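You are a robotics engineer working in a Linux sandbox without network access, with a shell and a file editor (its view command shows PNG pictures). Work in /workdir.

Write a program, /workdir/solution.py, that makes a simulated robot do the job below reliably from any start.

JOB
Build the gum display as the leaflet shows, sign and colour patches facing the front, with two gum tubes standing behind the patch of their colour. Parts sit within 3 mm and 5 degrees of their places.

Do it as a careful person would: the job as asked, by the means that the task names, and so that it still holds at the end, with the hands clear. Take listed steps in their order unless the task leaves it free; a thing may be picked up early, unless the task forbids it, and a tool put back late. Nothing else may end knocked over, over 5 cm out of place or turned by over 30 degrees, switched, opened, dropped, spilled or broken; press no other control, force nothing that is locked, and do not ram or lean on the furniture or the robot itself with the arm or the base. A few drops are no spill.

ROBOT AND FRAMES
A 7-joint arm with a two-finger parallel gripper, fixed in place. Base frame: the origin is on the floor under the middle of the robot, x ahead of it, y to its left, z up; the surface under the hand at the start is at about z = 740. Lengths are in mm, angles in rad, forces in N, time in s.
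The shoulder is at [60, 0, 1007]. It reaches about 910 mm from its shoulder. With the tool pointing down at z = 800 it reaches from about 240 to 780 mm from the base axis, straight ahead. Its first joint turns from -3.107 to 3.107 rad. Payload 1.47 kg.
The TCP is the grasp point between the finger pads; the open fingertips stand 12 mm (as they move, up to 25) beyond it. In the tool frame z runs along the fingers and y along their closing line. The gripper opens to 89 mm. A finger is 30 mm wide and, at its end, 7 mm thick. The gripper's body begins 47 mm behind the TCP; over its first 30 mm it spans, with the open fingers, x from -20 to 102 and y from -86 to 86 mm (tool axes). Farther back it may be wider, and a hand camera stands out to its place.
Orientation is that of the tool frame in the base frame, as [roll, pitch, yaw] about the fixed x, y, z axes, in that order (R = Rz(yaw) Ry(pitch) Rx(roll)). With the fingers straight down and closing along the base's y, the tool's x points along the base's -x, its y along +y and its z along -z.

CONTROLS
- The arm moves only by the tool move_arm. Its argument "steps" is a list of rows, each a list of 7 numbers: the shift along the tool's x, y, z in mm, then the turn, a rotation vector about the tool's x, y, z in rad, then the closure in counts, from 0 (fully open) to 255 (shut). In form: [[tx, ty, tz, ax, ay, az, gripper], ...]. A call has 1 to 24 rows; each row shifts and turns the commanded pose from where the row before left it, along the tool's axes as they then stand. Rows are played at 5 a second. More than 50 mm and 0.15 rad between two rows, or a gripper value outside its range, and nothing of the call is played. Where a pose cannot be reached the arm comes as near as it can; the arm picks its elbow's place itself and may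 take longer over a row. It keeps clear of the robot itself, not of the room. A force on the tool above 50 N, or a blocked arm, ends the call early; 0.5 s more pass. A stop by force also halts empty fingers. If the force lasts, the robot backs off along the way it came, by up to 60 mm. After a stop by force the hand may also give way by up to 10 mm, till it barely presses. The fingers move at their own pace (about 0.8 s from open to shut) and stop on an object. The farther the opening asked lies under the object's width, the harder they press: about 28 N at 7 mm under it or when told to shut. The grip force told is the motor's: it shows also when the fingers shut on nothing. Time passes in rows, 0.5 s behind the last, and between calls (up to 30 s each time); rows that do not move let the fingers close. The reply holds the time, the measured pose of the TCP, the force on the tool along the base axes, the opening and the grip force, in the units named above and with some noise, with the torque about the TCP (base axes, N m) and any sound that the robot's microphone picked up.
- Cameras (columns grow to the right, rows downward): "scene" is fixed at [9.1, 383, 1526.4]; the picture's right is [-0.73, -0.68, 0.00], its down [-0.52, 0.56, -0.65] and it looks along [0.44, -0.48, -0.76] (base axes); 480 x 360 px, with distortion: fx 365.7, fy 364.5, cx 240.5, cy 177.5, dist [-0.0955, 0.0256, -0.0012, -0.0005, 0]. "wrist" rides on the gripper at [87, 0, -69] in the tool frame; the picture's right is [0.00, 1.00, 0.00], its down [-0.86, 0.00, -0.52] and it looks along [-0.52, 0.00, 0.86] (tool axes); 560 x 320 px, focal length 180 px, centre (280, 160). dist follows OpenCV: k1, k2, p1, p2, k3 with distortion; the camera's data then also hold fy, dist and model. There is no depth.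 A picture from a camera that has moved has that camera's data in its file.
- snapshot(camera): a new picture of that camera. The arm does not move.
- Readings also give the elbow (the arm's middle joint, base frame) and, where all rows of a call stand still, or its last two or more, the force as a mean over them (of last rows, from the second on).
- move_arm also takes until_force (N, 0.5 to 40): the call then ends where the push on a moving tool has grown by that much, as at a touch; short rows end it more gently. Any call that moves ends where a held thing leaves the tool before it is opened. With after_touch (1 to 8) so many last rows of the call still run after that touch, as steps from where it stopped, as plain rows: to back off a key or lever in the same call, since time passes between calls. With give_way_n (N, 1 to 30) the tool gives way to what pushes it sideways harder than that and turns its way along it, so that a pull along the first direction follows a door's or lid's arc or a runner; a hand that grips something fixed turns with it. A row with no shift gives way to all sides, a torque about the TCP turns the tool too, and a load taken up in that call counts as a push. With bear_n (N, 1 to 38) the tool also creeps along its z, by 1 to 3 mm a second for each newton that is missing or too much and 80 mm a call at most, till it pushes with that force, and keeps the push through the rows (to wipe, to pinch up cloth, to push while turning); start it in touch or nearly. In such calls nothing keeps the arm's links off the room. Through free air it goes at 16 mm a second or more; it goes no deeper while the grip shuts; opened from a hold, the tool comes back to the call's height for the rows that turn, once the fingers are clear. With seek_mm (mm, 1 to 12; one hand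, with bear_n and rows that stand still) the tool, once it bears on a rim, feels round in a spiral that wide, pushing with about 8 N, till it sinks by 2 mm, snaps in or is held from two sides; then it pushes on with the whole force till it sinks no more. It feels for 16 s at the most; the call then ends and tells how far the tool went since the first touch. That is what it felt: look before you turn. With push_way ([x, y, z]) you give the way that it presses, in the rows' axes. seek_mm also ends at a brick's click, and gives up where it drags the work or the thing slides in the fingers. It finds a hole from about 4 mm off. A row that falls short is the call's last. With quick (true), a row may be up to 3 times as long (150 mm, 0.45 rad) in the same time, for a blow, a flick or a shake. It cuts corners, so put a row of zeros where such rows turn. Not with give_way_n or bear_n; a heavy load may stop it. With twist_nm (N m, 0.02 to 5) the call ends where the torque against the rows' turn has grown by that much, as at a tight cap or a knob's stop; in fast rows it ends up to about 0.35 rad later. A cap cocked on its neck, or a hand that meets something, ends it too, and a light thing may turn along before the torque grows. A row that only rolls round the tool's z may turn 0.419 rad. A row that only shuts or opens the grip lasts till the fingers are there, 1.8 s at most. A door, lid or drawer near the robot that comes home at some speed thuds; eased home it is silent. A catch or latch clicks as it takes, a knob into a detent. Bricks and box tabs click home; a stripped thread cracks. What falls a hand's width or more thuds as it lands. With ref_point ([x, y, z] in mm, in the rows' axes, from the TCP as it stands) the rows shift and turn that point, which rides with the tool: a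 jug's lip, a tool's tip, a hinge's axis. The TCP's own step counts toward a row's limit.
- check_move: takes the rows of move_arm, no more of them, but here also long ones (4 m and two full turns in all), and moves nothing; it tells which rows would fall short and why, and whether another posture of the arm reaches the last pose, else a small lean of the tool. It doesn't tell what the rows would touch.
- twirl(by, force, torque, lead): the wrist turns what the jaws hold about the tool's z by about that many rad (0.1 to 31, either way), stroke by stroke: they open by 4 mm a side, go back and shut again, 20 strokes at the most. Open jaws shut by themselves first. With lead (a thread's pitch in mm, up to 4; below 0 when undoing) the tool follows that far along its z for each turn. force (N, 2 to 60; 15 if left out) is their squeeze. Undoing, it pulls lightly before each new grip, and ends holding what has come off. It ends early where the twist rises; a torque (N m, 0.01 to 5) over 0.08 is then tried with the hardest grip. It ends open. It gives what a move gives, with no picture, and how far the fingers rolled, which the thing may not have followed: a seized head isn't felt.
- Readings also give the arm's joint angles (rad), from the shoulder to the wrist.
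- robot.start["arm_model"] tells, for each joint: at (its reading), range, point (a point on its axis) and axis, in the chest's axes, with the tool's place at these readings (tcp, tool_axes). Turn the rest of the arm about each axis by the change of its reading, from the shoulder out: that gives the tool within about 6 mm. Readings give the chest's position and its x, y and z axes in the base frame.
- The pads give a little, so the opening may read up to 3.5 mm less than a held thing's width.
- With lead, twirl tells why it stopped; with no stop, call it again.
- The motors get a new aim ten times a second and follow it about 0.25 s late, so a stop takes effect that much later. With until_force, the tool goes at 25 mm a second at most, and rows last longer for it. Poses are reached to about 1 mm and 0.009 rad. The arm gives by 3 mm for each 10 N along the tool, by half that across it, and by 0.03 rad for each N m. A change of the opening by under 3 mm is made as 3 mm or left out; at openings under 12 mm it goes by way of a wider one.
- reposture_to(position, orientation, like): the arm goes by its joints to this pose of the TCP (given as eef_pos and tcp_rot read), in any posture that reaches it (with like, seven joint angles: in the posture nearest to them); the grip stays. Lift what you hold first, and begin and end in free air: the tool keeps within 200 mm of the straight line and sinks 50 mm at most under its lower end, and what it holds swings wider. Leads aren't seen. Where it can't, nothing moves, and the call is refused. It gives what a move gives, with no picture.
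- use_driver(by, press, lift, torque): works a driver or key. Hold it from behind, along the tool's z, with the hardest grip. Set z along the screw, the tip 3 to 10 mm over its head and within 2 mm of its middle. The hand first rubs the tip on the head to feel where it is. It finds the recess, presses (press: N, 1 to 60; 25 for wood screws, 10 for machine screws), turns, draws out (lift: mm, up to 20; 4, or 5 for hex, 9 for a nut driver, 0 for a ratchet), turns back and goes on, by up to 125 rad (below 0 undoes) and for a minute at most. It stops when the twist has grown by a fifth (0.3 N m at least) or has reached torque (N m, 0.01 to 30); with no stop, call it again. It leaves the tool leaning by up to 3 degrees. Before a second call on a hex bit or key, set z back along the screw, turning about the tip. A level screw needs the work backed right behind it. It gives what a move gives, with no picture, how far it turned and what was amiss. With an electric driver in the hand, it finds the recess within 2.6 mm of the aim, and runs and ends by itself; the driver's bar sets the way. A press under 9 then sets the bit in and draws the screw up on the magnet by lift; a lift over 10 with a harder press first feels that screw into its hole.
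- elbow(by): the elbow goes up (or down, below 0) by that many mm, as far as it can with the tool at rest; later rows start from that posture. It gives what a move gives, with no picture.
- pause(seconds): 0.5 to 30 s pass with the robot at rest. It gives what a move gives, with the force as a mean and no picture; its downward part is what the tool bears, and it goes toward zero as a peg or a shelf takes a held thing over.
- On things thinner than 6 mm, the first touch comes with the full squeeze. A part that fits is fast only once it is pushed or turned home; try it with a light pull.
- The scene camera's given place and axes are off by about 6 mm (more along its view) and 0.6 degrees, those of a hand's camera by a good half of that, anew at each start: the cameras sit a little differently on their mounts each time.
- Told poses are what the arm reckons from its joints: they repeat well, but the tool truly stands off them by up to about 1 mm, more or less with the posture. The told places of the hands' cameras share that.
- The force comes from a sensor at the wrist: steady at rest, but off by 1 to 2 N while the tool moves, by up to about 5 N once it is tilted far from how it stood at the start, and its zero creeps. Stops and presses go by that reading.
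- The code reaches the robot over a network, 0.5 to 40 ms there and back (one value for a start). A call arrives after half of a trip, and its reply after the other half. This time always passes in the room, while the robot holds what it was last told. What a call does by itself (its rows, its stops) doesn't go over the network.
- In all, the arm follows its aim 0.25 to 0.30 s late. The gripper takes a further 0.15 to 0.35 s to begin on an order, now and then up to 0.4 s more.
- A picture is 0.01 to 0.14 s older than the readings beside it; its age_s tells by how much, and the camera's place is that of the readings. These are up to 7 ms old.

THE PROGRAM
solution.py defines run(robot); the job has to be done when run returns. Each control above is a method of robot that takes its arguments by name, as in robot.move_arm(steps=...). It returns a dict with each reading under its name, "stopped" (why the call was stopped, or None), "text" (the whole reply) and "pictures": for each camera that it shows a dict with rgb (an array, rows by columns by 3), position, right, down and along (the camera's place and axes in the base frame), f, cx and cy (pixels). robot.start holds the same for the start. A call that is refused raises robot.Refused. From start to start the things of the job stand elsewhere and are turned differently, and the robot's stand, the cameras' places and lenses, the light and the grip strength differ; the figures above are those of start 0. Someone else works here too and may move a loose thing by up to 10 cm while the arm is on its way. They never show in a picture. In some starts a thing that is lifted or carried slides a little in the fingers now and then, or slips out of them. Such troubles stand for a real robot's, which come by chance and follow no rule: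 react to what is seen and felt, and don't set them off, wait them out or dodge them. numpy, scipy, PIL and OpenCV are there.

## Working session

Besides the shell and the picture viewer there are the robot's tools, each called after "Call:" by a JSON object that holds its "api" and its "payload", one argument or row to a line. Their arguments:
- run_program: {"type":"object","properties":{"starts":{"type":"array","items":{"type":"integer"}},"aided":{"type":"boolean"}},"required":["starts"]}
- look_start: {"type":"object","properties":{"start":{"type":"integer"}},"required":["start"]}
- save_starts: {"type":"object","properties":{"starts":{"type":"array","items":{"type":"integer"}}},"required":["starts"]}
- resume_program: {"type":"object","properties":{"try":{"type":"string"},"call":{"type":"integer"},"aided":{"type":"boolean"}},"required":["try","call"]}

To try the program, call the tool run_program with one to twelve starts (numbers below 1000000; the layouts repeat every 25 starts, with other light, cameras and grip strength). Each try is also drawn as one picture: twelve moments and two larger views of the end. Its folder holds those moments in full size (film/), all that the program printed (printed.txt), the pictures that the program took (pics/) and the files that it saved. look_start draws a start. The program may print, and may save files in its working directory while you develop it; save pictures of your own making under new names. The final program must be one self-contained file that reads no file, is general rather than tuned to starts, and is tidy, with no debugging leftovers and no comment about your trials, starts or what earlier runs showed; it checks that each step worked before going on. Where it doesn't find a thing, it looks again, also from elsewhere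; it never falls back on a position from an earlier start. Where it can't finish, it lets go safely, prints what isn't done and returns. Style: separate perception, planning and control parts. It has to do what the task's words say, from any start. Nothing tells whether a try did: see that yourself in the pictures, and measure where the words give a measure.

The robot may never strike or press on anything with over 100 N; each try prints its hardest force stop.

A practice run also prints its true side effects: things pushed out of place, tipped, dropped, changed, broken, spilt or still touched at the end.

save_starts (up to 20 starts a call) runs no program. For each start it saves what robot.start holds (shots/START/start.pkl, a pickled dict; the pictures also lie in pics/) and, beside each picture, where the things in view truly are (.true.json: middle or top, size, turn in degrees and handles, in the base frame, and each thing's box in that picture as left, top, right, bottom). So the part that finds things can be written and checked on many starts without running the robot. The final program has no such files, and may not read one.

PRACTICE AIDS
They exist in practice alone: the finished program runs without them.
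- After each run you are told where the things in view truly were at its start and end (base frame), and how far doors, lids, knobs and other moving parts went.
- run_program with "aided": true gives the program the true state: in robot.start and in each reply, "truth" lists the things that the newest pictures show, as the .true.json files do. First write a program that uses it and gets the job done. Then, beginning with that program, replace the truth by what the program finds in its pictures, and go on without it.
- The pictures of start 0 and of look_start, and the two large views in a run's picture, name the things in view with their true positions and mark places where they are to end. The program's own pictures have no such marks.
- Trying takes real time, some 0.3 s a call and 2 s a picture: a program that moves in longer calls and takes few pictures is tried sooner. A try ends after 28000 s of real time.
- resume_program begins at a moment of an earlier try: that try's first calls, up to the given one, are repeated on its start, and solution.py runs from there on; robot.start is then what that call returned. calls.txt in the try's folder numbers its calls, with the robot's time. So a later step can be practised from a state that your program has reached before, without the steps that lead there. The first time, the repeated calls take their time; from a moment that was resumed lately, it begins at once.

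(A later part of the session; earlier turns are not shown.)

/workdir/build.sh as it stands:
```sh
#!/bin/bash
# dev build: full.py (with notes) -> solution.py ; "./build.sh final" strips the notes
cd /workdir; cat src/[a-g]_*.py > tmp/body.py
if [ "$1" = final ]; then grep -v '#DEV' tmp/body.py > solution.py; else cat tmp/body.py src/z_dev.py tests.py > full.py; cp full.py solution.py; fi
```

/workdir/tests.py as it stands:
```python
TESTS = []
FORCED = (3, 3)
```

```bash
cd /workdir && cat src/g_job.py
```

```text
# ======================================================================================
# The job: handling the parts
# ======================================================================================

class Job:
    """Takes the leaflet's steps in their order."""

    def __init__(self, robot):
        self.arm = Arm(robot)
        self.bench = Bench(robot, self.arm)
        self.colours = None     # of the low wall's patches, from left to right
        self.grasp = None       # the latest one, with the part where it was taken from
        self.grip_view = None   # of the held part as it was gripped
        self.gripped = None     # the held part as it was gripped, in the tool's frame
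        self.slide = 0.0        # how far it has slid down since
        self.misses = []        # the tool's poses at grasps that have failed in this step
        self.set_aside = []     # the places to which things were moved out of the way in this step

    def run(self):
        bench = self.bench
        if RESUME: return dev_resume(self)  #DEV
        self.arm.unwind()
        bench.find_display()
        bench.survey_bench()
        if TESTS: return dev_tests(self)  #DEV
        if FORCED: dev_forced(self)  #DEV
        for step in building_steps():
            self.take_step(step)
        stocking = stocking_steps(self.colours)
        for step in stocking:
            try:
                self.take_step(step)
            except Missing as missing:
                print(f"{step.name}: {missing}")
        for step in stocking:  # a tube may have been nudged while its neighbours went in
            if step.body in bench.built:
                bench.built.remove(step.body)
                bench.loose.append(step.body.at(bench.display @ step.goal))
                self.take_step(step)

    def take_step(self, step):
        note("=====", step.name, np.array(step.place), "call", CALLS[0])  #DEV
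        self.misses, self.set_aside, setbacks = [], [], []
        while len(setbacks) < 14 and sum(isinstance(setback, Bump) for setback in setbacks) < 3:
            try:
                if setbacks:
                    self.start_afresh()
                self.try_step(step)
                return
            except Setback as setback:
                print(f"{step.name}: {setback}")
                note("SETBACK", setback)  #DEV
                setbacks.append(setback)
        raise Trouble(f"the {step.name} could not be put in place")

    def start_afresh(self):
        """After a setback: frees the hand, takes it up, and looks for what has left it."""
        arm, bench = self.arm, self.bench
        if bench.held and arm.grip_width:
            self.set_down(self.grasp.part.pose)
        elif bench.held:
            note("DROPPED at", arm.tool[:3, 3], "from", self.grasp.part.position)  #DEV
            part = bench.held.at(arm.tool @ bench.held.pose)
            bench.held, bench.stray = None, part.at(shifted(part.pose, Z * (bench.mat - part.corners[:, 2].min())))
            arm.shift(40 * Z, 10, force=10)
        arm.unwind()
        bench.find_stray()

    def try_step(self, step):
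        bench = self.bench
        part = bench.find(step.name, carry(bench.display, step.place))
        if step.holds(part, bench.display):
            bench.loose.remove(part)
            bench.stray = part
            home = abs(part.position[2] - carry(bench.display, step.place)[2]) < 1.5
        else:
            self.pick(part, step)
            home = self.insert(step)
        self.check(step, home)
        bench.stray = None
        bench.built.append(step.body)

    # Picking up

    def first_reachable(self, part, moves, entry):
        """The first of the pairs of a grasp and a goal that the arm can carry out, or None."""
        @lru_cache(maxsize=None)
        def worth_trying(grasp):
            untried = all(separation(grasp.tool, miss) > 12 for miss in self.misses)
            return untried and self.arm.reaches(grasp.above, grasp.tool)

        for grasp, goal in islice((move for move in islice(moves, 3000) if worth_trying(move[0])), 100):
            seat, held = goal @ grasp.hold, grasp.part.at(inverse(grasp.hold))
            carrying = self.bench.way_to(grasp.tool, shifted(seat, Z * (entry + 30)), held, but=part)
            if self.arm.reaches(grasp.above, grasp.tool, *carrying, seat):
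                note("grasp", CALLS[0], grasp.hold[:3, 3], "width", grasp.width, "from", grasp.tool[:3, 2], "to", seat[:3, 2], goal[:3, 2], getattr(grasp, "rooms", ""))  #DEV
                return grasp, goal
        return None

    def face_front(self, part):
        """Reads a standing part's print, if it has one, and turns its frame to suit; False if it can't be read."""
        if part.name == "low wall":
            self.colours = self.bench.read_front(part, PATCH_HEIGHT, read_patches)
            return bool(self.colours)
        if part.kind == "sign":
            reading = self.bench.read_front(part, 45, read_print)
            if reading == "inverted":
                part.pose = part.pose @ part.shape.turned(np.pi * X)
            return reading == "upright"
        return True

    def pick(self, part, step):
        """Takes the part in a way that suits its place; where that can't be done, moves it or a neighbour first."""
        bench = self.bench
        if part.stands and self.face_front(part):
            moves = roomy_moves(part, GRIPS[part.kind], bench.display @ step.goal, bench.obstacles(part), bench.mount)
            if move := self.first_reachable(part, moves, step.entry):
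                self.take(part, move[0])
                return
        self.arm.unwind()
        neighbours = [body for body in nearby(bench.loose, part.centre, 160)
                      if body is not part and not any(nearby([body], place, 15) for place in self.set_aside)]
        neighbours.sort(key=lambda body: clearance(part, [body], reach=160))
        if (self.tip_up(part) or self.move_aside(part, [])
                or any(self.move_aside(body, [part, bench.assembly()[0]]) for body in neighbours)):
            raise Setback("things had to be moved before it could be taken the right way")
        raise Trouble(f"the hand has no room to take the {part.name}")

    def tip_up(self, part):
        """Stands up a plate that lies flat before a firm side; False if it doesn't lie so."""
        arm, bench = self.arm, self.bench
        tipping = next((tipping for tipping in tippings(part, bench.obstacles(part), bench.display)
                        if arm.reaches(shifted(tipping.tool, 100 * Z), tipping.tool)), None)
        if not tipping:
            return False
        arm.closure = SHUT
        bench.travel(shifted(tipping.tool, 25 * Z))
        bench.loose.remove(part)
        bench.stray = part
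        arm.shift(-30 * Z, 1, force=3)
        note("   floor", (arm.tool - tipping.tool)[2, 3], arm.reading["force"])  #DEV
        arm.play([shifted(arm.aim, Z)] * 3)
        note("   floor", (arm.tool - tipping.tool)[2, 3], arm.reading["force"])  #DEV
        if not arm.shift((tipping.run + 12) * tipping.way, 1, force=6):
            note("   wall", (arm.tool - tipping.tool)[:3, 3] @ tipping.way - tipping.run, arm.reading["force"])  #DEV
            origin = arm.tool[:3, 3]  #DEV
            arm.bear([arm.aim] * 4, tipping.way, 6)
            for angles in np.linspace(0, 1.5, 7)[:-1, None] + np.linspace(0, 0.25, int(tipping.radius / 6) + 2):
                path = [shifted(arm.aim, tipping.shift(angle) - tipping.shift(angles[0])) for angle in angles[1:]]
                arm.bear(path, -tipping.outward(angles.mean()), 6)
                note("   arc", angles[-1], np.array([tipping.way, Z]) @ (arm.tool[:3, 3] - origin - tipping.shift(angles[-1])), np.array([tipping.way, Z]) @ arm.reading["force"], arm.reading["text"][-120:].split("]]")[-1])  #DEV
            bench.stray = part.at(pose(part.position + (tipping.run - 10) * tipping.way,
                                       turn(np.cross(Z, tipping.way) * np.pi / 2) @ part.pose[:3, :3]))
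        arm.shift(25 * Z, 4, force=15)
        return True

    def move_aside(self, part, shunned):
        """Sets the part down at a free place, upright if it can, and well away from the shunned bodies."""
        bench = self.bench
        goals = [(cost, goal) for cost, goal in resting_poses(part, bench.racks, bench.things(part), bench.display)
                 if all(clearance(body, [part.at(goal)], reach=70) > 60 for body in shunned)]
        move = self.first_reachable(part, homeward_moves(part, goals, bench.obstacles(part), bench.display), 20)
        if move:
            self.take(part, move[0])
            self.set_down(move[1])
            self.set_aside.append(move[1][:3, 3])
        return bool(move)

    def take(self, part, grasp):
        """Takes a last look at the part, grips it, sees how the fingers hold it, and lifts it."""
        arm, bench = self.arm, self.bench
        arm.closure = closure_for(grasp.opening)
        bench.travel(grasp.above)
        part.pose = grasp.part.pose @ grasp.slouch
        if not bench.confirm(part):
            raise Setback("things have been moved")
        bench.loose.remove(part)
        bench.stray = part
        self.grasp = grasp = replace(grasp, part=part.at(part.pose @ inverse(grasp.slouch)))
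        self.misses.append(grasp.tool)
        arm.feel(shifted(grasp.above, -11 * way_out(grasp.tool)), grasp.tool, stride=4, force=6)
        arm.rest()
        note("   at grasp", offset(grasp.tool, arm.tool) * [1, 1, 1, 1e3, 1e3, 1e3])  #DEV
        if arm.tool[2, 3] > grasp.tool[2, 3] + 4 or not arm.grip(grasp.width):
            self.let_go(grasp.opening)
            raise Setback("the fingers did not close on it")
        along_pads = offset(grasp.tool, arm.tool) * (1, 0, 1, 0, 1, 0)
        held = replace(part, pose=inverse(nudged(grasp.hold, along_pads)), sunk=part.sunk + 2 * part.stands)
        bench.stray, self.grip_view, self.slide = None, bench.snap(), 0.0
        bench.held = self.gripped = replace(bench.sight_held(self.grip_view, held, 1.0), sunk=-1)
        if not arm.shift(26 * way_out(arm.aim), 4, force=15):
            arm.feel(grasp.tool)
            self.let_go(grasp.opening)
            raise Setback("it did not come free")
        self.misses.pop()

    def let_go(self, opening):
        """Opens the fingers and takes the hand up, gently till the fingertips are over the part."""
        arm, bench = self.arm, self.bench
        if bench.held:
            bench.held, bench.stray = None, bench.held.at(arm.tool @ bench.held.pose)
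        arm.open_to(opening)
        direction = way_out(arm.aim)
        rise = bench.stray.corners[:, 2].max() + 2 - hand(arm.tool, opening).corners[:, 2].min()
        arm.shift(direction * max(rise, 5) / direction[2], 5, force=10)
        arm.move(shifted(arm.aim, 22 * Z))

    # Putting down

    def follow_slide(self, view):
        """Brings the held part's pose up to date; True if it has slid in the fingers since the last look."""
        slide = slide_between(self.grip_view, view, self.gripped) if self.grasp.part.stands else 0.0
        if abs(slide - self.slide) < 1.5:
            return False
        self.slide = slide
        self.bench.held = self.gripped.at(shifted(self.gripped.pose, -slide * self.grip_view.hand.pose[2, :3]))
        return True

    def seat(self, goal):
        """The tool's pose when the held part is at the goal."""
        return goal @ inverse(self.bench.held.pose)

    def gap(self, goal):
        return self.arm.tool[2, 3] - self.seat(goal)[2, 3]

    def hover(self, goal, height):
        """Carries the held part to a height over its goal, and gives the view from there."""
        self.bench.travel(shifted(self.seat(goal), (height + 22) * Z))
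        for _ in range(3):
            self.arm.feel(shifted(self.seat(goal), height * Z), stride=4)
            self.arm.rest()
            view = self.bench.snap()
            if not self.follow_slide(view):
                break
        return view

    def line_up(self, target):
        """Takes the held part exactly to where it is when the tool is at the target."""
        if self.arm.feel(target):
            self.arm.rest()
            self.arm.line_up(target, feet(self.bench.held, target))

    def start_in_slot(self, seat, depth):
        """Dips one end of a plate into its slot, slides it to the slot's end and lets the other end follow.

        An end that comes down on the rim is tried again a little to either side. False if that doesn't help."""
        arm, (middle, side) = self.arm, foot_line(self.bench.held, seat)
        along, length = unit(side), np.linalg.norm(side)
        tilted = swung(seat, middle, np.cross(Z, along) * 5 / length)
        swings = np.outer((0, 1.1, -1.1, 2.2, -2.2, 0), Z / length)
        for swing in swings:
            self.line_up(shifted(swung(tilted, middle - side / 2, swing), Z * (depth + 6.5) - 2.5 * along))
            entered = arm.shift(-14 * Z, 0.7, force=3)
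            note("   dipped", offset(seat, arm.tool) * [1, 1, 1, 1e3, 1e3, 1e3], arm.reading["force"], arm.reading["torque"])  #DEV
            if entered or arm.shift(1.5 * Z, force=15) and arm.snug_up(along, 8):
                break
        snug = arm.aim
        for swing in swings[:-1]:
            if not entered:
                arm.feel(swung(snug, middle + side / 2, swing), force=15)
                entered = arm.shift(-5.5 * Z, 1, force=3) or snug[2, 3] - arm.tool[2, 3] > 4
                note("   entered", offset(seat, arm.tool) * [1, 1, 1, 1e3, 1e3, 1e3], arm.reading["force"], arm.reading["torque"])  #DEV
        if entered:
            arm.feel(shifted(arm.aim @ inverse(tilted) @ seat, -0.7 * along - 2 * Z), stride=0.7, force=8)
        return entered

    def find_notches(self, along):
        """Tries a plate that has come to rest early a little to either side, in case its notches have missed."""
        arm = self.arm
        raised = shifted(arm.aim, 3 * Z)
        for side in (1.6, -1.6, 3.2, -3.2, 0):
            arm.shift(Z * (raised[2, 3] - arm.aim[2, 3]), force=15)
            arm.feel(shifted(raised, side * along), stride=1)
            sank = arm.shift(-8 * Z, 1)
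            note("   NOTCH", side, sank, arm.tool[:3, 3] - raised[:3, 3])  #DEV
            if sank:
                arm.shift(-SIGN_NOTCH * Z, force=8)
                return

    def lower(self, goal, step):
        """Lowers the held part to its goal, feeling for the way in where it is caught; gives the height left."""
        arm, seat = self.arm, self.seat(goal)
        if not step.slot or np.linalg.norm(foot_line(self.bench.held, seat)[1]) < 100:
            self.line_up(shifted(seat, Z * (step.entry + 4)))
        elif not self.start_in_slot(seat, step.entry):
            return step.entry
        arm.shift(-(self.gap(goal) + self.slide + 6) * Z, force=4 if step.play else 8)
        note("   gap", self.gap(goal), arm.reading["force"], offset(seat, arm.tool) * [1, 1, 1, 1e3, 1e3, 1e3])  #DEV
        if step.body.kind == "sign" and step.entry > FORK_DEPTH and self.gap(goal) > SIGN_NOTCH - 3:
            self.find_notches(goal[:3, 1])
        if self.gap(goal) > step.shortfall:
            self.follow_slide(self.bench.snap())
        before = np.inf
        while step.shortfall < self.gap(goal) < before - 1.5 and not step.play:
            before = self.gap(goal)
            arm.seek()
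            note("   SEEK gap", self.gap(goal), arm.reading["force"], offset(seat, arm.tool) * [1, 1, 1, 1e3, 1e3, 1e3])  #DEV
            if np.linalg.norm((arm.tool - seat)[:2, 3]) > 4.5:
                break
        return self.gap(goal)

    def set_down(self, goal):
        """Puts the held part down outside the display and lets go."""
        part = self.bench.held.at(goal)
        if abs(part.corners[:, 2].min() - self.bench.mat - RACK_FLOOR) < 2:
            step = Step(part.name, (0, 0, 0), footing(part.name)[1], slot=True)
        else:
            step = Step(part.name, (0, 0, 0), 3, play=3, shortfall=20)
        for _ in range(3):
            view = self.hover(goal, step.entry + 10)
            self.bench.held = self.bench.sight_held(view, self.bench.held, 0.01 if self.slide else 0.2)
            if self.lower(goal, step) < step.shortfall or step.play:
                break
        self.let_go(self.grasp.opening)

    def insert(self, step):
        """Puts the held part in its place and lets go; False if it may not have gone all the way down."""
        arm, bench = self.arm, self.bench
        for _ in range(3):
            view = self.hover(bench.display @ step.goal, step.entry + 8)
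            if not bench.track(view, step.mouth):
                bench.find_display_again()
                continue
            bench.held = bench.sight_held(view, bench.held, 0.01 if self.slide else 0.2)
            gap = self.lower(bench.display @ step.goal, step)
            if gap < step.shortfall:
                self.let_go(self.grasp.release)
                return bool(step.play) or abs(gap) < 2.5 and not self.slide
            arm.shift(Z * max(view.hand.pose[2, 3] - arm.aim[2, 3], 3), 3, force=15)
        raise Setback("it does not go in")

    # Checking

    def check(self, step, home):
        """Makes sure that a part that was let go sits in its place, by sight and, in doubt, by touch."""
        for _ in range(4):
            seen, miss = self.bench.sight_placed(step)
            if not (seen and home) and not self.press_home():
                raise Setback("it does not sit in its place")
            if not seen or np.linalg.norm(miss) < 1.3 or not self.set_right(step, miss):
                return
            home = True

    def grasp_in_place(self, style):
        """A grasp in that style on the part that was let go, as it stands in its place; None if there is none."""
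        part = self.bench.stray
        grasps = grasps_in_place(part, replace(GRIPS[part.kind], **style), self.bench.obstacles(part))
        return next((grasp for grasp in grasps if self.arm.reaches(grasp.above, grasp.tool)), None)

    def press_home(self):
        """Presses on the top of the part that was let go; False if the top isn't where it belongs."""
        arm, bench, grasp = self.arm, self.bench, self.grasp_in_place(TOUCHING)
        if not grasp:
            return False
        arm.closure = SHUT
        bench.travel(grasp.above)
        touched = not arm.feel(shifted(grasp.tool, -8 * Z), force=6)
        excess = clearance(hand(arm.tool, 0), [bench.stray], reach=60)
        note("   PRESS", touched, excess)  #DEV
        arm.move(grasp.above)
        if touched and excess > 2.5:
            bench.stray = bench.stray.at(shifted(bench.stray.pose, excess * Z))
        return touched and abs(excess) < 2.5

    def set_right(self, step, miss):
        """Moves a part that stands beside its place by that miss; False if the hand has no room for it."""
        arm, bench, grasp = self.arm, self.bench, self.grasp_in_place(SHALLOW if step.play else {})
        note("   SET RIGHT", miss, bool(grasp))  #DEV
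        if not grasp:
            return False
        start = shifted(grasp.tool, bench.display[:3, :2] @ miss)
        arm.closure = closure_for(grasp.opening)
        bench.travel(shifted(start, Z * (grasp.depth + 12)))
        if arm.feel(start) and arm.grip(grasp.width):
            end = shifted(nudged(grasp.tool, offset(start, arm.tool) * (1, 0, 1, 0, 1, 0)), 3 * Z)
            arm.feel(shifted(start, 3 * Z), end, stride=1.5, force=15)
            arm.rest()
            arm.line_up(end, [(0, 0, fingertip(grasp.width))])
            note("   shifted", offset(end, arm.tool) * [1, 1, 1, 1e3, 1e3, 1e3])  #DEV
            arm.shift(-4.5 * Z, 1, force=3)
        self.let_go(grasp.release)
        return True

    def stand_down(self):
        """Puts back what the fingers still hold, or else sets it down under the hand, and takes the hand clear."""
        with suppress(Trouble):
            if self.bench.held and self.arm.grip_width:
                self.set_down(self.grasp.part.pose)
        with suppress(Trouble):
            if self.arm.grip_width:
                self.arm.shift(-300 * Z, 5)
                self.let_go(self.grasp.opening)
        with suppress(Trouble):
            self.arm.shift(100 * Z, 20, force=10)


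def run(robot):
    robot = counted(robot)  #DEV
    job = Job(robot)
    try:
        job.run()
    except Trouble as trouble:
        print(f"Stopped: {trouble}.")
    finally:
        dump()  #DEV
        job.stand_down()
        dump()  #DEV
        left = kit_without(job.bench.built)
        print(f"Not in place: {', '.join(left)}." if left else "The display is built and stocked.")
```

```bash
cd /workdir && cat src/z_dev.py t_wl.py t_fa.py cases.py kv.py rs.py t_f.py t_q.py t_drop.py
```

```text
np.set_printoptions(precision=2, suppress=True, linewidth=200)
CALLS = [0]
KEPT = {}
SHARES = np.zeros(3)
LOG = []
TRUTH = [None]
def note(*items):
    LOG.append(" ".join(str(round(float(i), 2) if isinstance(i, (float, np.floating)) else i) for i in items))
class counted:
    def __init__(self, robot):
        self.robot = robot
        if RESUME: self.start = {**robot.start, "pictures": robot.snapshot(camera="wrist")["pictures"]}
    def __getattr__(self, name):
        thing = getattr(self.robot, name)
        if callable(thing) and name[0].islower():
            def call(**kw):
                CALLS[0] += 1
                reply = thing(**kw)
                if name == "snapshot": TRUTH[0] = reply.get("truth")
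                return reply
            return call
        return thing
def log_reading(arm):
    r = arm.reading
    if any(w in r["text"].lower() for w in ("heard", "thud", "sound", "click")): note("SOUND", CALLS[0], r["text"][-300:].replace("\n", " | "))
    if not r["stopped"] and "short" in r["text"]: note("   TEXT", CALLS[0], r["text"][:500].replace("\n", " | "))
    if r["stopped"]:
        why = r["stopped"].replace("the force on the tool changed by as much as was asked", "touch").split("; the commanded")[0]
        note("   stopped:", CALLS[0], why[:160], arm.tool[:3, 3], r["force"], arm.opening)
def keep(bench):
    note("   snap", CALLS[0])
    KEPT[CALLS[0]] = dict(tool=bench.arm.tool, mount=bench.mount, opening=bench.arm.opening, grey=bench.grey, display=bench.display, truth=TRUTH[0],
                          built=[(b.name, b.pose, b.sunk) for b in bench.built], loose=[(b.name, b.pose, b.sunk) for b in bench.loose],
                          racks=[(b.name, b.pose) for b in bench.racks], stray=bench.stray and (bench.stray.name, bench.stray.pose), held=bench.held and (bench.held.name, bench.held.pose))
def dump():
    import pickle
    pickle.dump(KEPT, open("kept.pkl", "wb"))
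    open("log.txt", "w").write("\n".join(LOG) + "\n")
class Done(Exception): pass
def dev_tests(job):
    arm, bench = job.arm, job.bench
    steps = building_steps() + stocking_steps(FLAVOURS)
    for name, point, roll, yaw in TESTS:
        step = next(s for s in steps if s.name == name)
        first = [True]
        def insert(step):
            if first[0]:
                first[0] = False
                frame = bench.display @ upright(np.array(point) - BASE_HEIGHT * Z, yaw) @ pose((0, 0, 0), turn(np.array(roll)))
                bench.travel(job.seat(frame))
                arm.open_to(FULL_OPENING); arm.rest(4)
                arm.grip_width = 0.0; raise Setback("TEST DROP")
            job.set_down(job.grasp.part.pose)
            bench.find_stray()
            raise Done()
        job.insert = insert
        try:
            job.take_step(step)
        except Done:
            print("RECOVERED", name, CALLS[0])
        except Trouble as trouble:
            print("FAILED", name, trouble, CALLS[0]); job.stand_down(); bench.stray = None
        dump()
class Done(Exception): pass
RESUME = None
def dev_resume(job):
    import pickle
    run, call, count = RESUME
    K = pickle.load(open("/workdir/runs/%s/kept.pkl" % run, "rb")); k = K[min(n for n in K if n > call)]
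    bench = job.bench; CALLS[0] = call
    bench.mount, bench.grey, bench.display = k["mount"], k["grey"], k["display"]
    bench.built = [Body(n, SHAPES[n], p, s) for n, p, s in k["built"]]
    bench.loose = [Body(n, SHAPES[n], p, s) for n, p, s in k["loose"]]
    names = {"panel": "side panel", "divider": "lane divider", "post": "sign post", "sign": "header sign", "wall": "low wall"}
    bench.racks = [rack_under(Body(names[n.split()[-1]], SHAPES[names[n.split()[-1]]], p), bench.mat) for n, p in k["racks"]]
    job.colours = list(FLAVOURS)
    for step in (building_steps() + stocking_steps(FLAVOURS))[len(bench.built):][:count]:
        job.take_step(step)

FORCED = None
def dev_forced(job):
    arm, bench = job.arm, job.bench
    rng = np.random.default_rng(int(arm.robot.start["pictures"]["wrist"]["rgb"].astype(int).sum()))
    chosen = set(rng.choice(12, FORCED[0], replace=False)) | set(12 + rng.choice(8, FORCED[1], replace=False))
    original = job.hover
    def hover(goal, height):
        if len(bench.built) in chosen:
            chosen.remove(len(bench.built))
            path = arm.path(tuple(bench.way_to(arm.aim, shifted(job.seat(goal), (height + 22) * Z), bench.held)), 42.0)
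            k = int(rng.integers(0, len(path) - 2)); first = max(0, k - 15)
            if first: arm.play(path[:first])
            rows, poses = arm.rows(path[first:k + 3])
            for row in rows[k - first:]: row[6] = closure_for(arm.grip_width + 8)
            arm.reading = arm.robot.move_arm(steps=rows); arm.aim = arm.tool; arm.grip_width = 0.0
            arm.rest(3)
            raise Setback("TEST DROP")
        return original(goal, height)
    job.hover = hover
from t_fa import *
def pale(v):
    b=cv2.GaussianBlur(v.rgb,(0,0),.8)/v.grey+1e-3; br=np.log(b.max(2)); yel=np.log(b[...,1]/b[...,2]); sat=br-np.log(b.min(2))
    neutral=ramp(sat,.22,.13)*ramp(yel,.1,.06)
    m=np.median(br[(neutral*v.open_pixels>.5)&(br>-.3)]); print(m)
    return cv2.morphologyEx(np.float32(neutral*ramp(br-m,0.0,.3)),cv2.MORPH_CLOSE,np.ones((5,5),np.uint8))
ims=[]
for a in sys.argv[1:]:
    r,ns=a.split(':'); views,former,known,fp,D=case(r,list(map(int,ns.split(','))))
    ims+=[cv2.cvtColor(np.uint8(255*pale(v)),cv2.COLOR_GRAY2BGR)[::-1,::-1] for v in views]
grid([cv2.resize(i,None,fx=.7,fy=.7) for i in ims],4)
# offline replay of search_near: t_fa.py run:snap1,snap2,..
from kv import *
import sys, full
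def case(r,ns,K=None):
    K=K or kept(r); S=[state(r,n,K) for n in ns]; v,built,loose,k=S[0]; D=k['display']
    former=Body(k['stray'][0],SHAPES[k['stray'][0]],k['stray'][1])
    return [s[0] for s in S],former,built+loose+racks_of(k),np.array([*former.centre[:2],D[2,3]-22]),D
def show(views,part,known,z=1.4):
    ims=[]
    for v in views:
        im=cv2.resize(np.uint8(v.rgb[:,:,::-1]),None,fx=z,fy=z,interpolation=cv2.INTER_CUBIC)
        if part:
            for p in Traces(v,part,known,2,spacing=4).places: cv2.circle(im,tuple(np.int32(np.round((p+.5)*z-.5))),1,(255,0,255),-1)
        ims.append(im[::-1,::-1].copy())
    grid(ims,2)
if __name__=='__main__':
  for a in sys.argv[1:]:
    r,ns=a.split(':'); views,former,known,fp,D=case(r,list(map(int,ns.split(','))))
    full.LOG.clear(); t=time.time(); part=find_fallen(views,former,known,fp); print('\n'.join(full.LOG)); print(part and (part.centre,part.pose[:3,2]),time.time()-t)
    show(views,part,known)
from kv import *
import re
def cases(first=26):
    out=[]
    for f in sorted(glob.glob('runs/*/log.txt')):
        r=f[:-8]
        if int(r[5:8])<first or r[5:8] in('041','042','043','044'): continue
        L=open(f).read().split('\n'); snaps=[]; K=None; fresh=False
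        for i,l in enumerate(L):
            if l.startswith('SETBACK'): fresh=True; snaps=[]
            elif l.startswith('   snap'): snaps.append(int(l.split()[1]))
            elif l.startswith(('    guess','    fallen')) and snaps and fresh:
                K=K or kept(r); fresh=False
                nxt=next((x for x in L[i:] if x.startswith(('found','=====','SETBACK'))),'-')
                if K[snaps[0]]['stray'] and 'racks' in K[snaps[0]]:
                    c=np.array(re.findall(r'\[(.*?)\]',nxt)[1].split(),float) if nxt.startswith('found') and nxt.count('[')>1 else None
                    out.append((r,snaps[-4:],K[snaps[0]]['stray'][0],c))
    return out
if __name__=='__main__':
    C=cases(); pickle.dump(C,open('tmp/cases.pkl','wb'))
    import collections; print(len(C),collections.Counter(c[2] for c in C))
    for c in C:
        if 'white' in c[2] or 'sign'==c[2][-4:]: print(c)
from dv import *
def kept(run):
    return pickle.load(open(run+'/kept.pkl','rb'))
def state(run,n,K=None):
    K=K or kept(run); k=K[n]
    files=sorted(glob.glob(run+'/pics/*_wrist.png'),key=lambda f:int(f.split('/')[-1].split('_')[0]))[1:]
    pic=loadpic(files[sorted(K).index(n)][:-4])
    v=View(pic,k['tool']@k['mount'],hand(k["tool"],k["opening"],False),k['grey'])
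    sh=lambda n: BASE if n=='base' else SHAPES[n]
    built=[Body(a,sh(a),k['display']@p,s) for a,p,s in [('base',np.eye(4),-5)]*(not k['built'] or k['built'][0][0]!='base')+k['built']] if k['display'] is not None else []
    loose=[Body(a,sh(a),p,s) for a,p,s in k['loose']]
    return v,built,loose,k
NAMES = {"panel": "side panel", "divider": "lane divider", "post": "sign post", "sign": "header sign", "wall": "low wall"}
def racks_of(k): return [rack_under(Body(NAMES[n.split()[-1]], SHAPES[NAMES[n.split()[-1]]], p), k["display"][2,3]-22) for n, p in k["racks"]]
import sys,re,glob
for r in sys.argv[1:]:
    L=open(r+'/log.txt').read().split('\n'); print('##',r, open(r+'/printed.txt').read().strip().replace('\n',' | ')[:500])
    out=[]
    num=lambda l:[float(x) for x in re.findall(r'-?\d+\.?\d*(?:e-?\d+)?',l)]
    for l in L:
        s=l.strip()
        if s.startswith('====='): out.append('\n '+s[6:s.index('[')].replace(' gum tube','').replace('lane ','').replace('side ','').strip()+'@'+s.split()[-1])
        elif not out: continue
        elif s.startswith('slide') and num(s)[0]>1.4: out.append('SLID%.1f'%num(s)[0])
        elif s.startswith('gap') and abs(num(s)[0])>2: out.append('g%.1f'%num(s)[0])
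        elif s.startswith('SEEK'): q=num(s); out.append('SEEK%.1f(%.1f,%.1f)'%(q[0],q[4],q[5]))
        elif s.startswith('PROBE'): q=num(s); out.append('PR%.1f:%.1f'%(q[0],q[1]))
        elif s.startswith('placed'):
            q=num(s)
            if q[6]<.62 or max(abs(q[0]),abs(q[1]))>1: out.append('p(%.1f,%.1f)%.2f'%(q[0],q[1],q[6]))
        elif s.startswith('display') and (num(s)[4]<.7 or max(map(abs,num(s)[:2]))>2): q=num(s); out.append('D(%.1f,%.1f,%.0f)%.2f'%(q[0],q[1],q[3],q[4]))
        elif s.startswith('found'): q=num(s); out.append('F(%.0f,%.0f,%.0f|%.0f,%.0f,%.0f)'%tuple(q[:6]))
        elif s.startswith(('NOTCH','PRESS','SET RIGHT','DROPPED','gone','SOUND','SETBACK')): out.append(re.sub(r'\s+',' ',s)[:60])
    print(' '.join(out).replace('\n ',' |'))
from kv import *
import sys
def final(r):
    K=kept(r); T={}
    last=sorted(K)[-1]; D=K[last]['display']; inv=inverse(D)
    steps=building_steps()+stocking_steps(FLAVOURS)
    got={}
    for n in sorted(K)[-6:]:
        for x in K[n]['truth'] or []:
            for i,s in enumerate(steps):
                g=np.array(s.place)+np.mean(s.shape.bounds,0)
                e=carry(inv,x['centre'])-g
                if x['name']==s.name and np.linalg.norm(e)<15: got[i]=(e,x['tilt'])
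    ref=np.mean([got[i][0] for i in got if i<9],0)
    print(r[5:],'ref',ref,' '.join('%s(%.1f,%.1f,%.1f)%s'%(steps[i].name.split()[-1][:3],*(got[i][0]-ref),'t%d'%got[i][1] if got[i][1] else '') for i in sorted(got) if i>=11 or np.abs(got[i][0]-ref).max()>1.2))
for r in sys.argv[1:]: final(r)
from kv import *
import sys,collections
for r in sys.argv[1:]:
  r,*rest=r.split(':')
  K=kept(r)
  if rest:
    n=min(n for n in K if n>=int(rest[0])); v,built,loose,k=state(r,n,K); part=[b for b in loose if b.kind==rest[1]][-1]
  else:
    n=min(n for n in K if any(p[2,2]<.9 for _,p,_ in K[n]['loose'])); v,built,loose,k=state(r,n,K); part=[b for b in loose if not b.stands][0]
  D=k['display']; racks=racks_of(k)
  print('##',r,n,part.name,offset(D,part.pose)*[1,1,1,57,57,57],'lowest',part.corners[:,2].min()-D[2,3]+22)
  things=built+[b for b in loose if b is not part]; others=things+racks
  t=time.time(); goals=list(resting_poses(part,racks,things,D)); print(collections.Counter(int(c//25) for c,g in goals),time.time()-t)
  print([tuple(map(int,carry(inverse(D),part.at(g).centre)[:2])) for c,g in goals if c==50])
  M=list(islice(homeward_moves(part,goals,others,D),100)); print(len(M),time.time()-t)
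  for g,goal in M[:60:15]: print(g.hold[:3,3],round(g.width,1),round(g.opening),'skew',offset(pose(),g.slouch)[3:],g.tool[:3,2]@D[:3,:3],round(arm_room(g.tool,g.opening,others,D),1),'->',carry(inverse(D),part.at(goal).centre),(goal@g.hold)[:3,2]@D[:3,:3])
import glob,re,numpy as np,sys
np.set_printoptions(precision=0,suppress=True)
for f in sorted(glob.glob('runs/*/log.txt')):
    if int(f.split('/')[1][:3])<int(sys.argv[1]): continue
    L=open(f).read().split('\n'); D=None; name=None
    for i,l in enumerate(L):
        if l.startswith('display '):
            m=re.match(r'display \[(.*?)\] (\S+)',l); p=np.array(m[1].split(),float); a=np.radians(float(m[2])); R=np.array([[np.cos(a),-np.sin(a),0],[np.sin(a),np.cos(a),0],[0,0,1]]); D=(p,R)
        if l.startswith('====='): name=l[6:l.index('[')]
        if l.startswith('DROPPED') and D:
            m=re.match(r'DROPPED at \[(.*?)\] from \[(.*?)\]',l); t=(np.array(m[1].split(),float)-D[0])@D[1]+[0,0,22]; s=(np.array(m[2].split(),float)-D[0])@D[1]+[0,0,22]
            nxt=next((x for x in L[i:] if x.startswith('found') or x.startswith('=====')),'-')
            mm=re.search(r'\[(.*?)\]',nxt) if nxt.startswith('found') else None
            print(f.split('/')[1],name.ljust(16),'from',s,'tool',t,'->',np.array(mm[1].split(),float)+[0,0,22,0,0,0] if mm else 'LOST')
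```

```bash
cd /workdir && export OMP_NUM_THREADS=1 OPENBLAS_NUM_THREADS=1 && echo "TESTS = []" > tests.py && ./build.sh && cp -r src tmp/src_045 && python cases.py && cat dv.py
```

```text
197 Counter({'tall wall': 33, 'teal gum tube': 33, 'lane divider': 24, 'side panel': 21, 'orange gum tube': 17, 'purple gum tube': 15, 'sign post': 14, 'white gum tube': 12, 'header sign': 11, 'step block': 6, 'low wall': 6, 'medium wall': 5})
('runs/026_start0', [120, 123, 127, 130], 'white gum tube', array([ 354.3 , -114.89,  785.89]))
('runs/026_start6', [168, 171, 174, 177], 'white gum tube', array([344.25, 217.22, 786.76]))
('runs/036_start15', [402, 405, 409, 412], 'header sign', array([580.67, 297.78, 902.28]))
('runs/036_start15', [440, 443, 446, 449], 'header sign', array([312.72, 316.45, 788.2 ]))
('runs/036_start15', [483, 487, 491, 495], 'header sign', array([581.  , 297.44, 902.41]))
('runs/036_start15', [526, 529, 532, 535], 'header sign', array([304.12, 308.28, 848.22]))
('runs/036_start15', [550, 553, 556, 559], 'header sign', array([313.72, 317.82, 803.42]))
('runs/036_start15', [591, 594, 597, 600], 'header sign', array([308.72, 324.26, 857.2 ]))
('runs/036_start15', [696, 699, 702, 705], 'header sign', array([666.68, 382.57, 800.2 ]))
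('runs/038_start116', [193, 197, 200, 203], 'header sign', array([ 318.03, -216.9 ,  788.08]))
('runs/038_start116', [460, 463, 466, 469], 'header sign', array([ 338.27, -142.71,  785.07]))
('runs/038_start119', [483, 486, 491, 496], 'header sign', array([650.14, 369.56, 898.03]))
('runs/040_start200', [439, 442, 445, 449], 'white gum tube', array([ 337.74, -115.76,  787.26]))
('runs/040_start211', [744, 747, 750, 753], 'white gum tube', None)
('runs/040_start214', [444, 447, 450, 453], 'white gum tube', array([390.46, 226.69, 786.58]))
('runs/040_start216', [174, 177, 180, 183], 'header sign', array([ 333.36, -215.01,  784.81]))
('runs/045_start300', [1084, 1087, 1090, 1093], 'white gum tube', None)
('runs/045_start301', [741, 745, 748, 751], 'white gum tube', None)
('runs/045_start303', [765, 768, 771, 774], 'white gum tube', array([ 331.65, -166.91,  786.84]))
('runs/045_start303', [1348, 1351, 1354, 1357], 'white gum tube', array([ 498.87, -167.45,  806.55]))
('runs/045_start303', [1391, 1394, 1397, 1400], 'white gum tube', None)
('runs/045_start304', [565, 568, 572, 575], 'white gum tube', array([374.88, 239.43, 786.75]))
('runs/045_start307', [623, 626, 629, 632], 'white gum tube', array([385.47, 178.48, 785.9 ]))
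import json,glob,pickle,time
from full import *
np.set_printoptions(precision=2,suppress=True,linewidth=170)
def loadpic(path):
    c=json.load(open(path+'.json')); c['rgb']=cv2.imread(path+'.png')[:,:,::-1].copy(); return c
def draw(view,bodies,scenery=[],s=2,reach=1.5,flip=True):
    im=cv2.resize(np.uint8(255*(view.rgb[:,:,::-1]/255)**.8),None,fx=s,fy=s,interpolation=cv2.INTER_CUBIC)
    for t in trace_all([view],bodies,scenery,reach):
        m,ok=t.peaks(reach)
        for p,a,o,c in zip(t.places,m,ok,t.crowded):
            col=(255,0,255) if c else (0,255,0) if o and abs(a)<.7 else (0,255,255) if o else (255,255,0)
            cv2.circle(im,tuple(np.int32(((p+.5)*s-.5)*16)),12,col,-1,cv2.LINE_AA,4)
    return im[::-1,::-1].copy() if flip else im
def grid(ims,cols,out='tmp/a.png'):
    ims=list(ims)
    while len(ims)%cols: ims.append(ims[0]*0)
    cv2.imwrite(out,np.vstack([np.hstack(ims[i:i+cols]) for i in range(0,len(ims),cols)]))
def load_survey(d):
    L,display,mount,S=pickle.load(open(d+'/survey.pkl','rb'))
    V=[View(dict(rgb=rgb,f=f,cx=280,cy=160),pl,hand(t,88.8)) for rgb,f,pl,t in L]
    ring=carry(display,[(x,y,-20) for x in (-95,-85,110,120) for y in range(-100,101,10)])
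    g=np.median(np.vstack([pixels(v.rgb,p[i]) for v in V[:6] for p,i in [v.project(ring)] if i.any()]),axis=0)
    for v in V: v.grey=g
    return V,display,mount,g
```

View /workdir/start0/pics/000_scene.png

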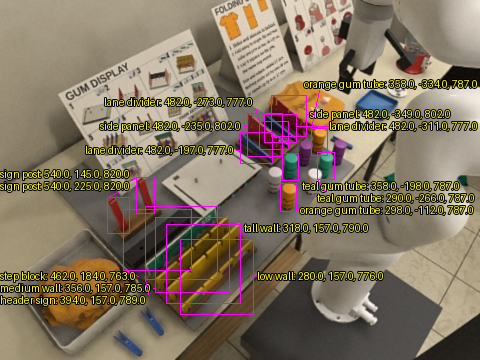

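```bash
cd /workdir && ls runs/045_start300 runs/045_start300/film
```

```text
runs/045_start300:
calls.txt
film
film.png
kept.pkl
log.txt
pics
printed.txt
solution.py

runs/045_start300/film:
00_0s.png
01_50s.png
02_131s.png
03_213s.png
04_337s.png
05_522s.png
06_800s.png
07_987s.png
08_1220s.png
09_1505s.png
10_1953s.png
11_2386s.png
```

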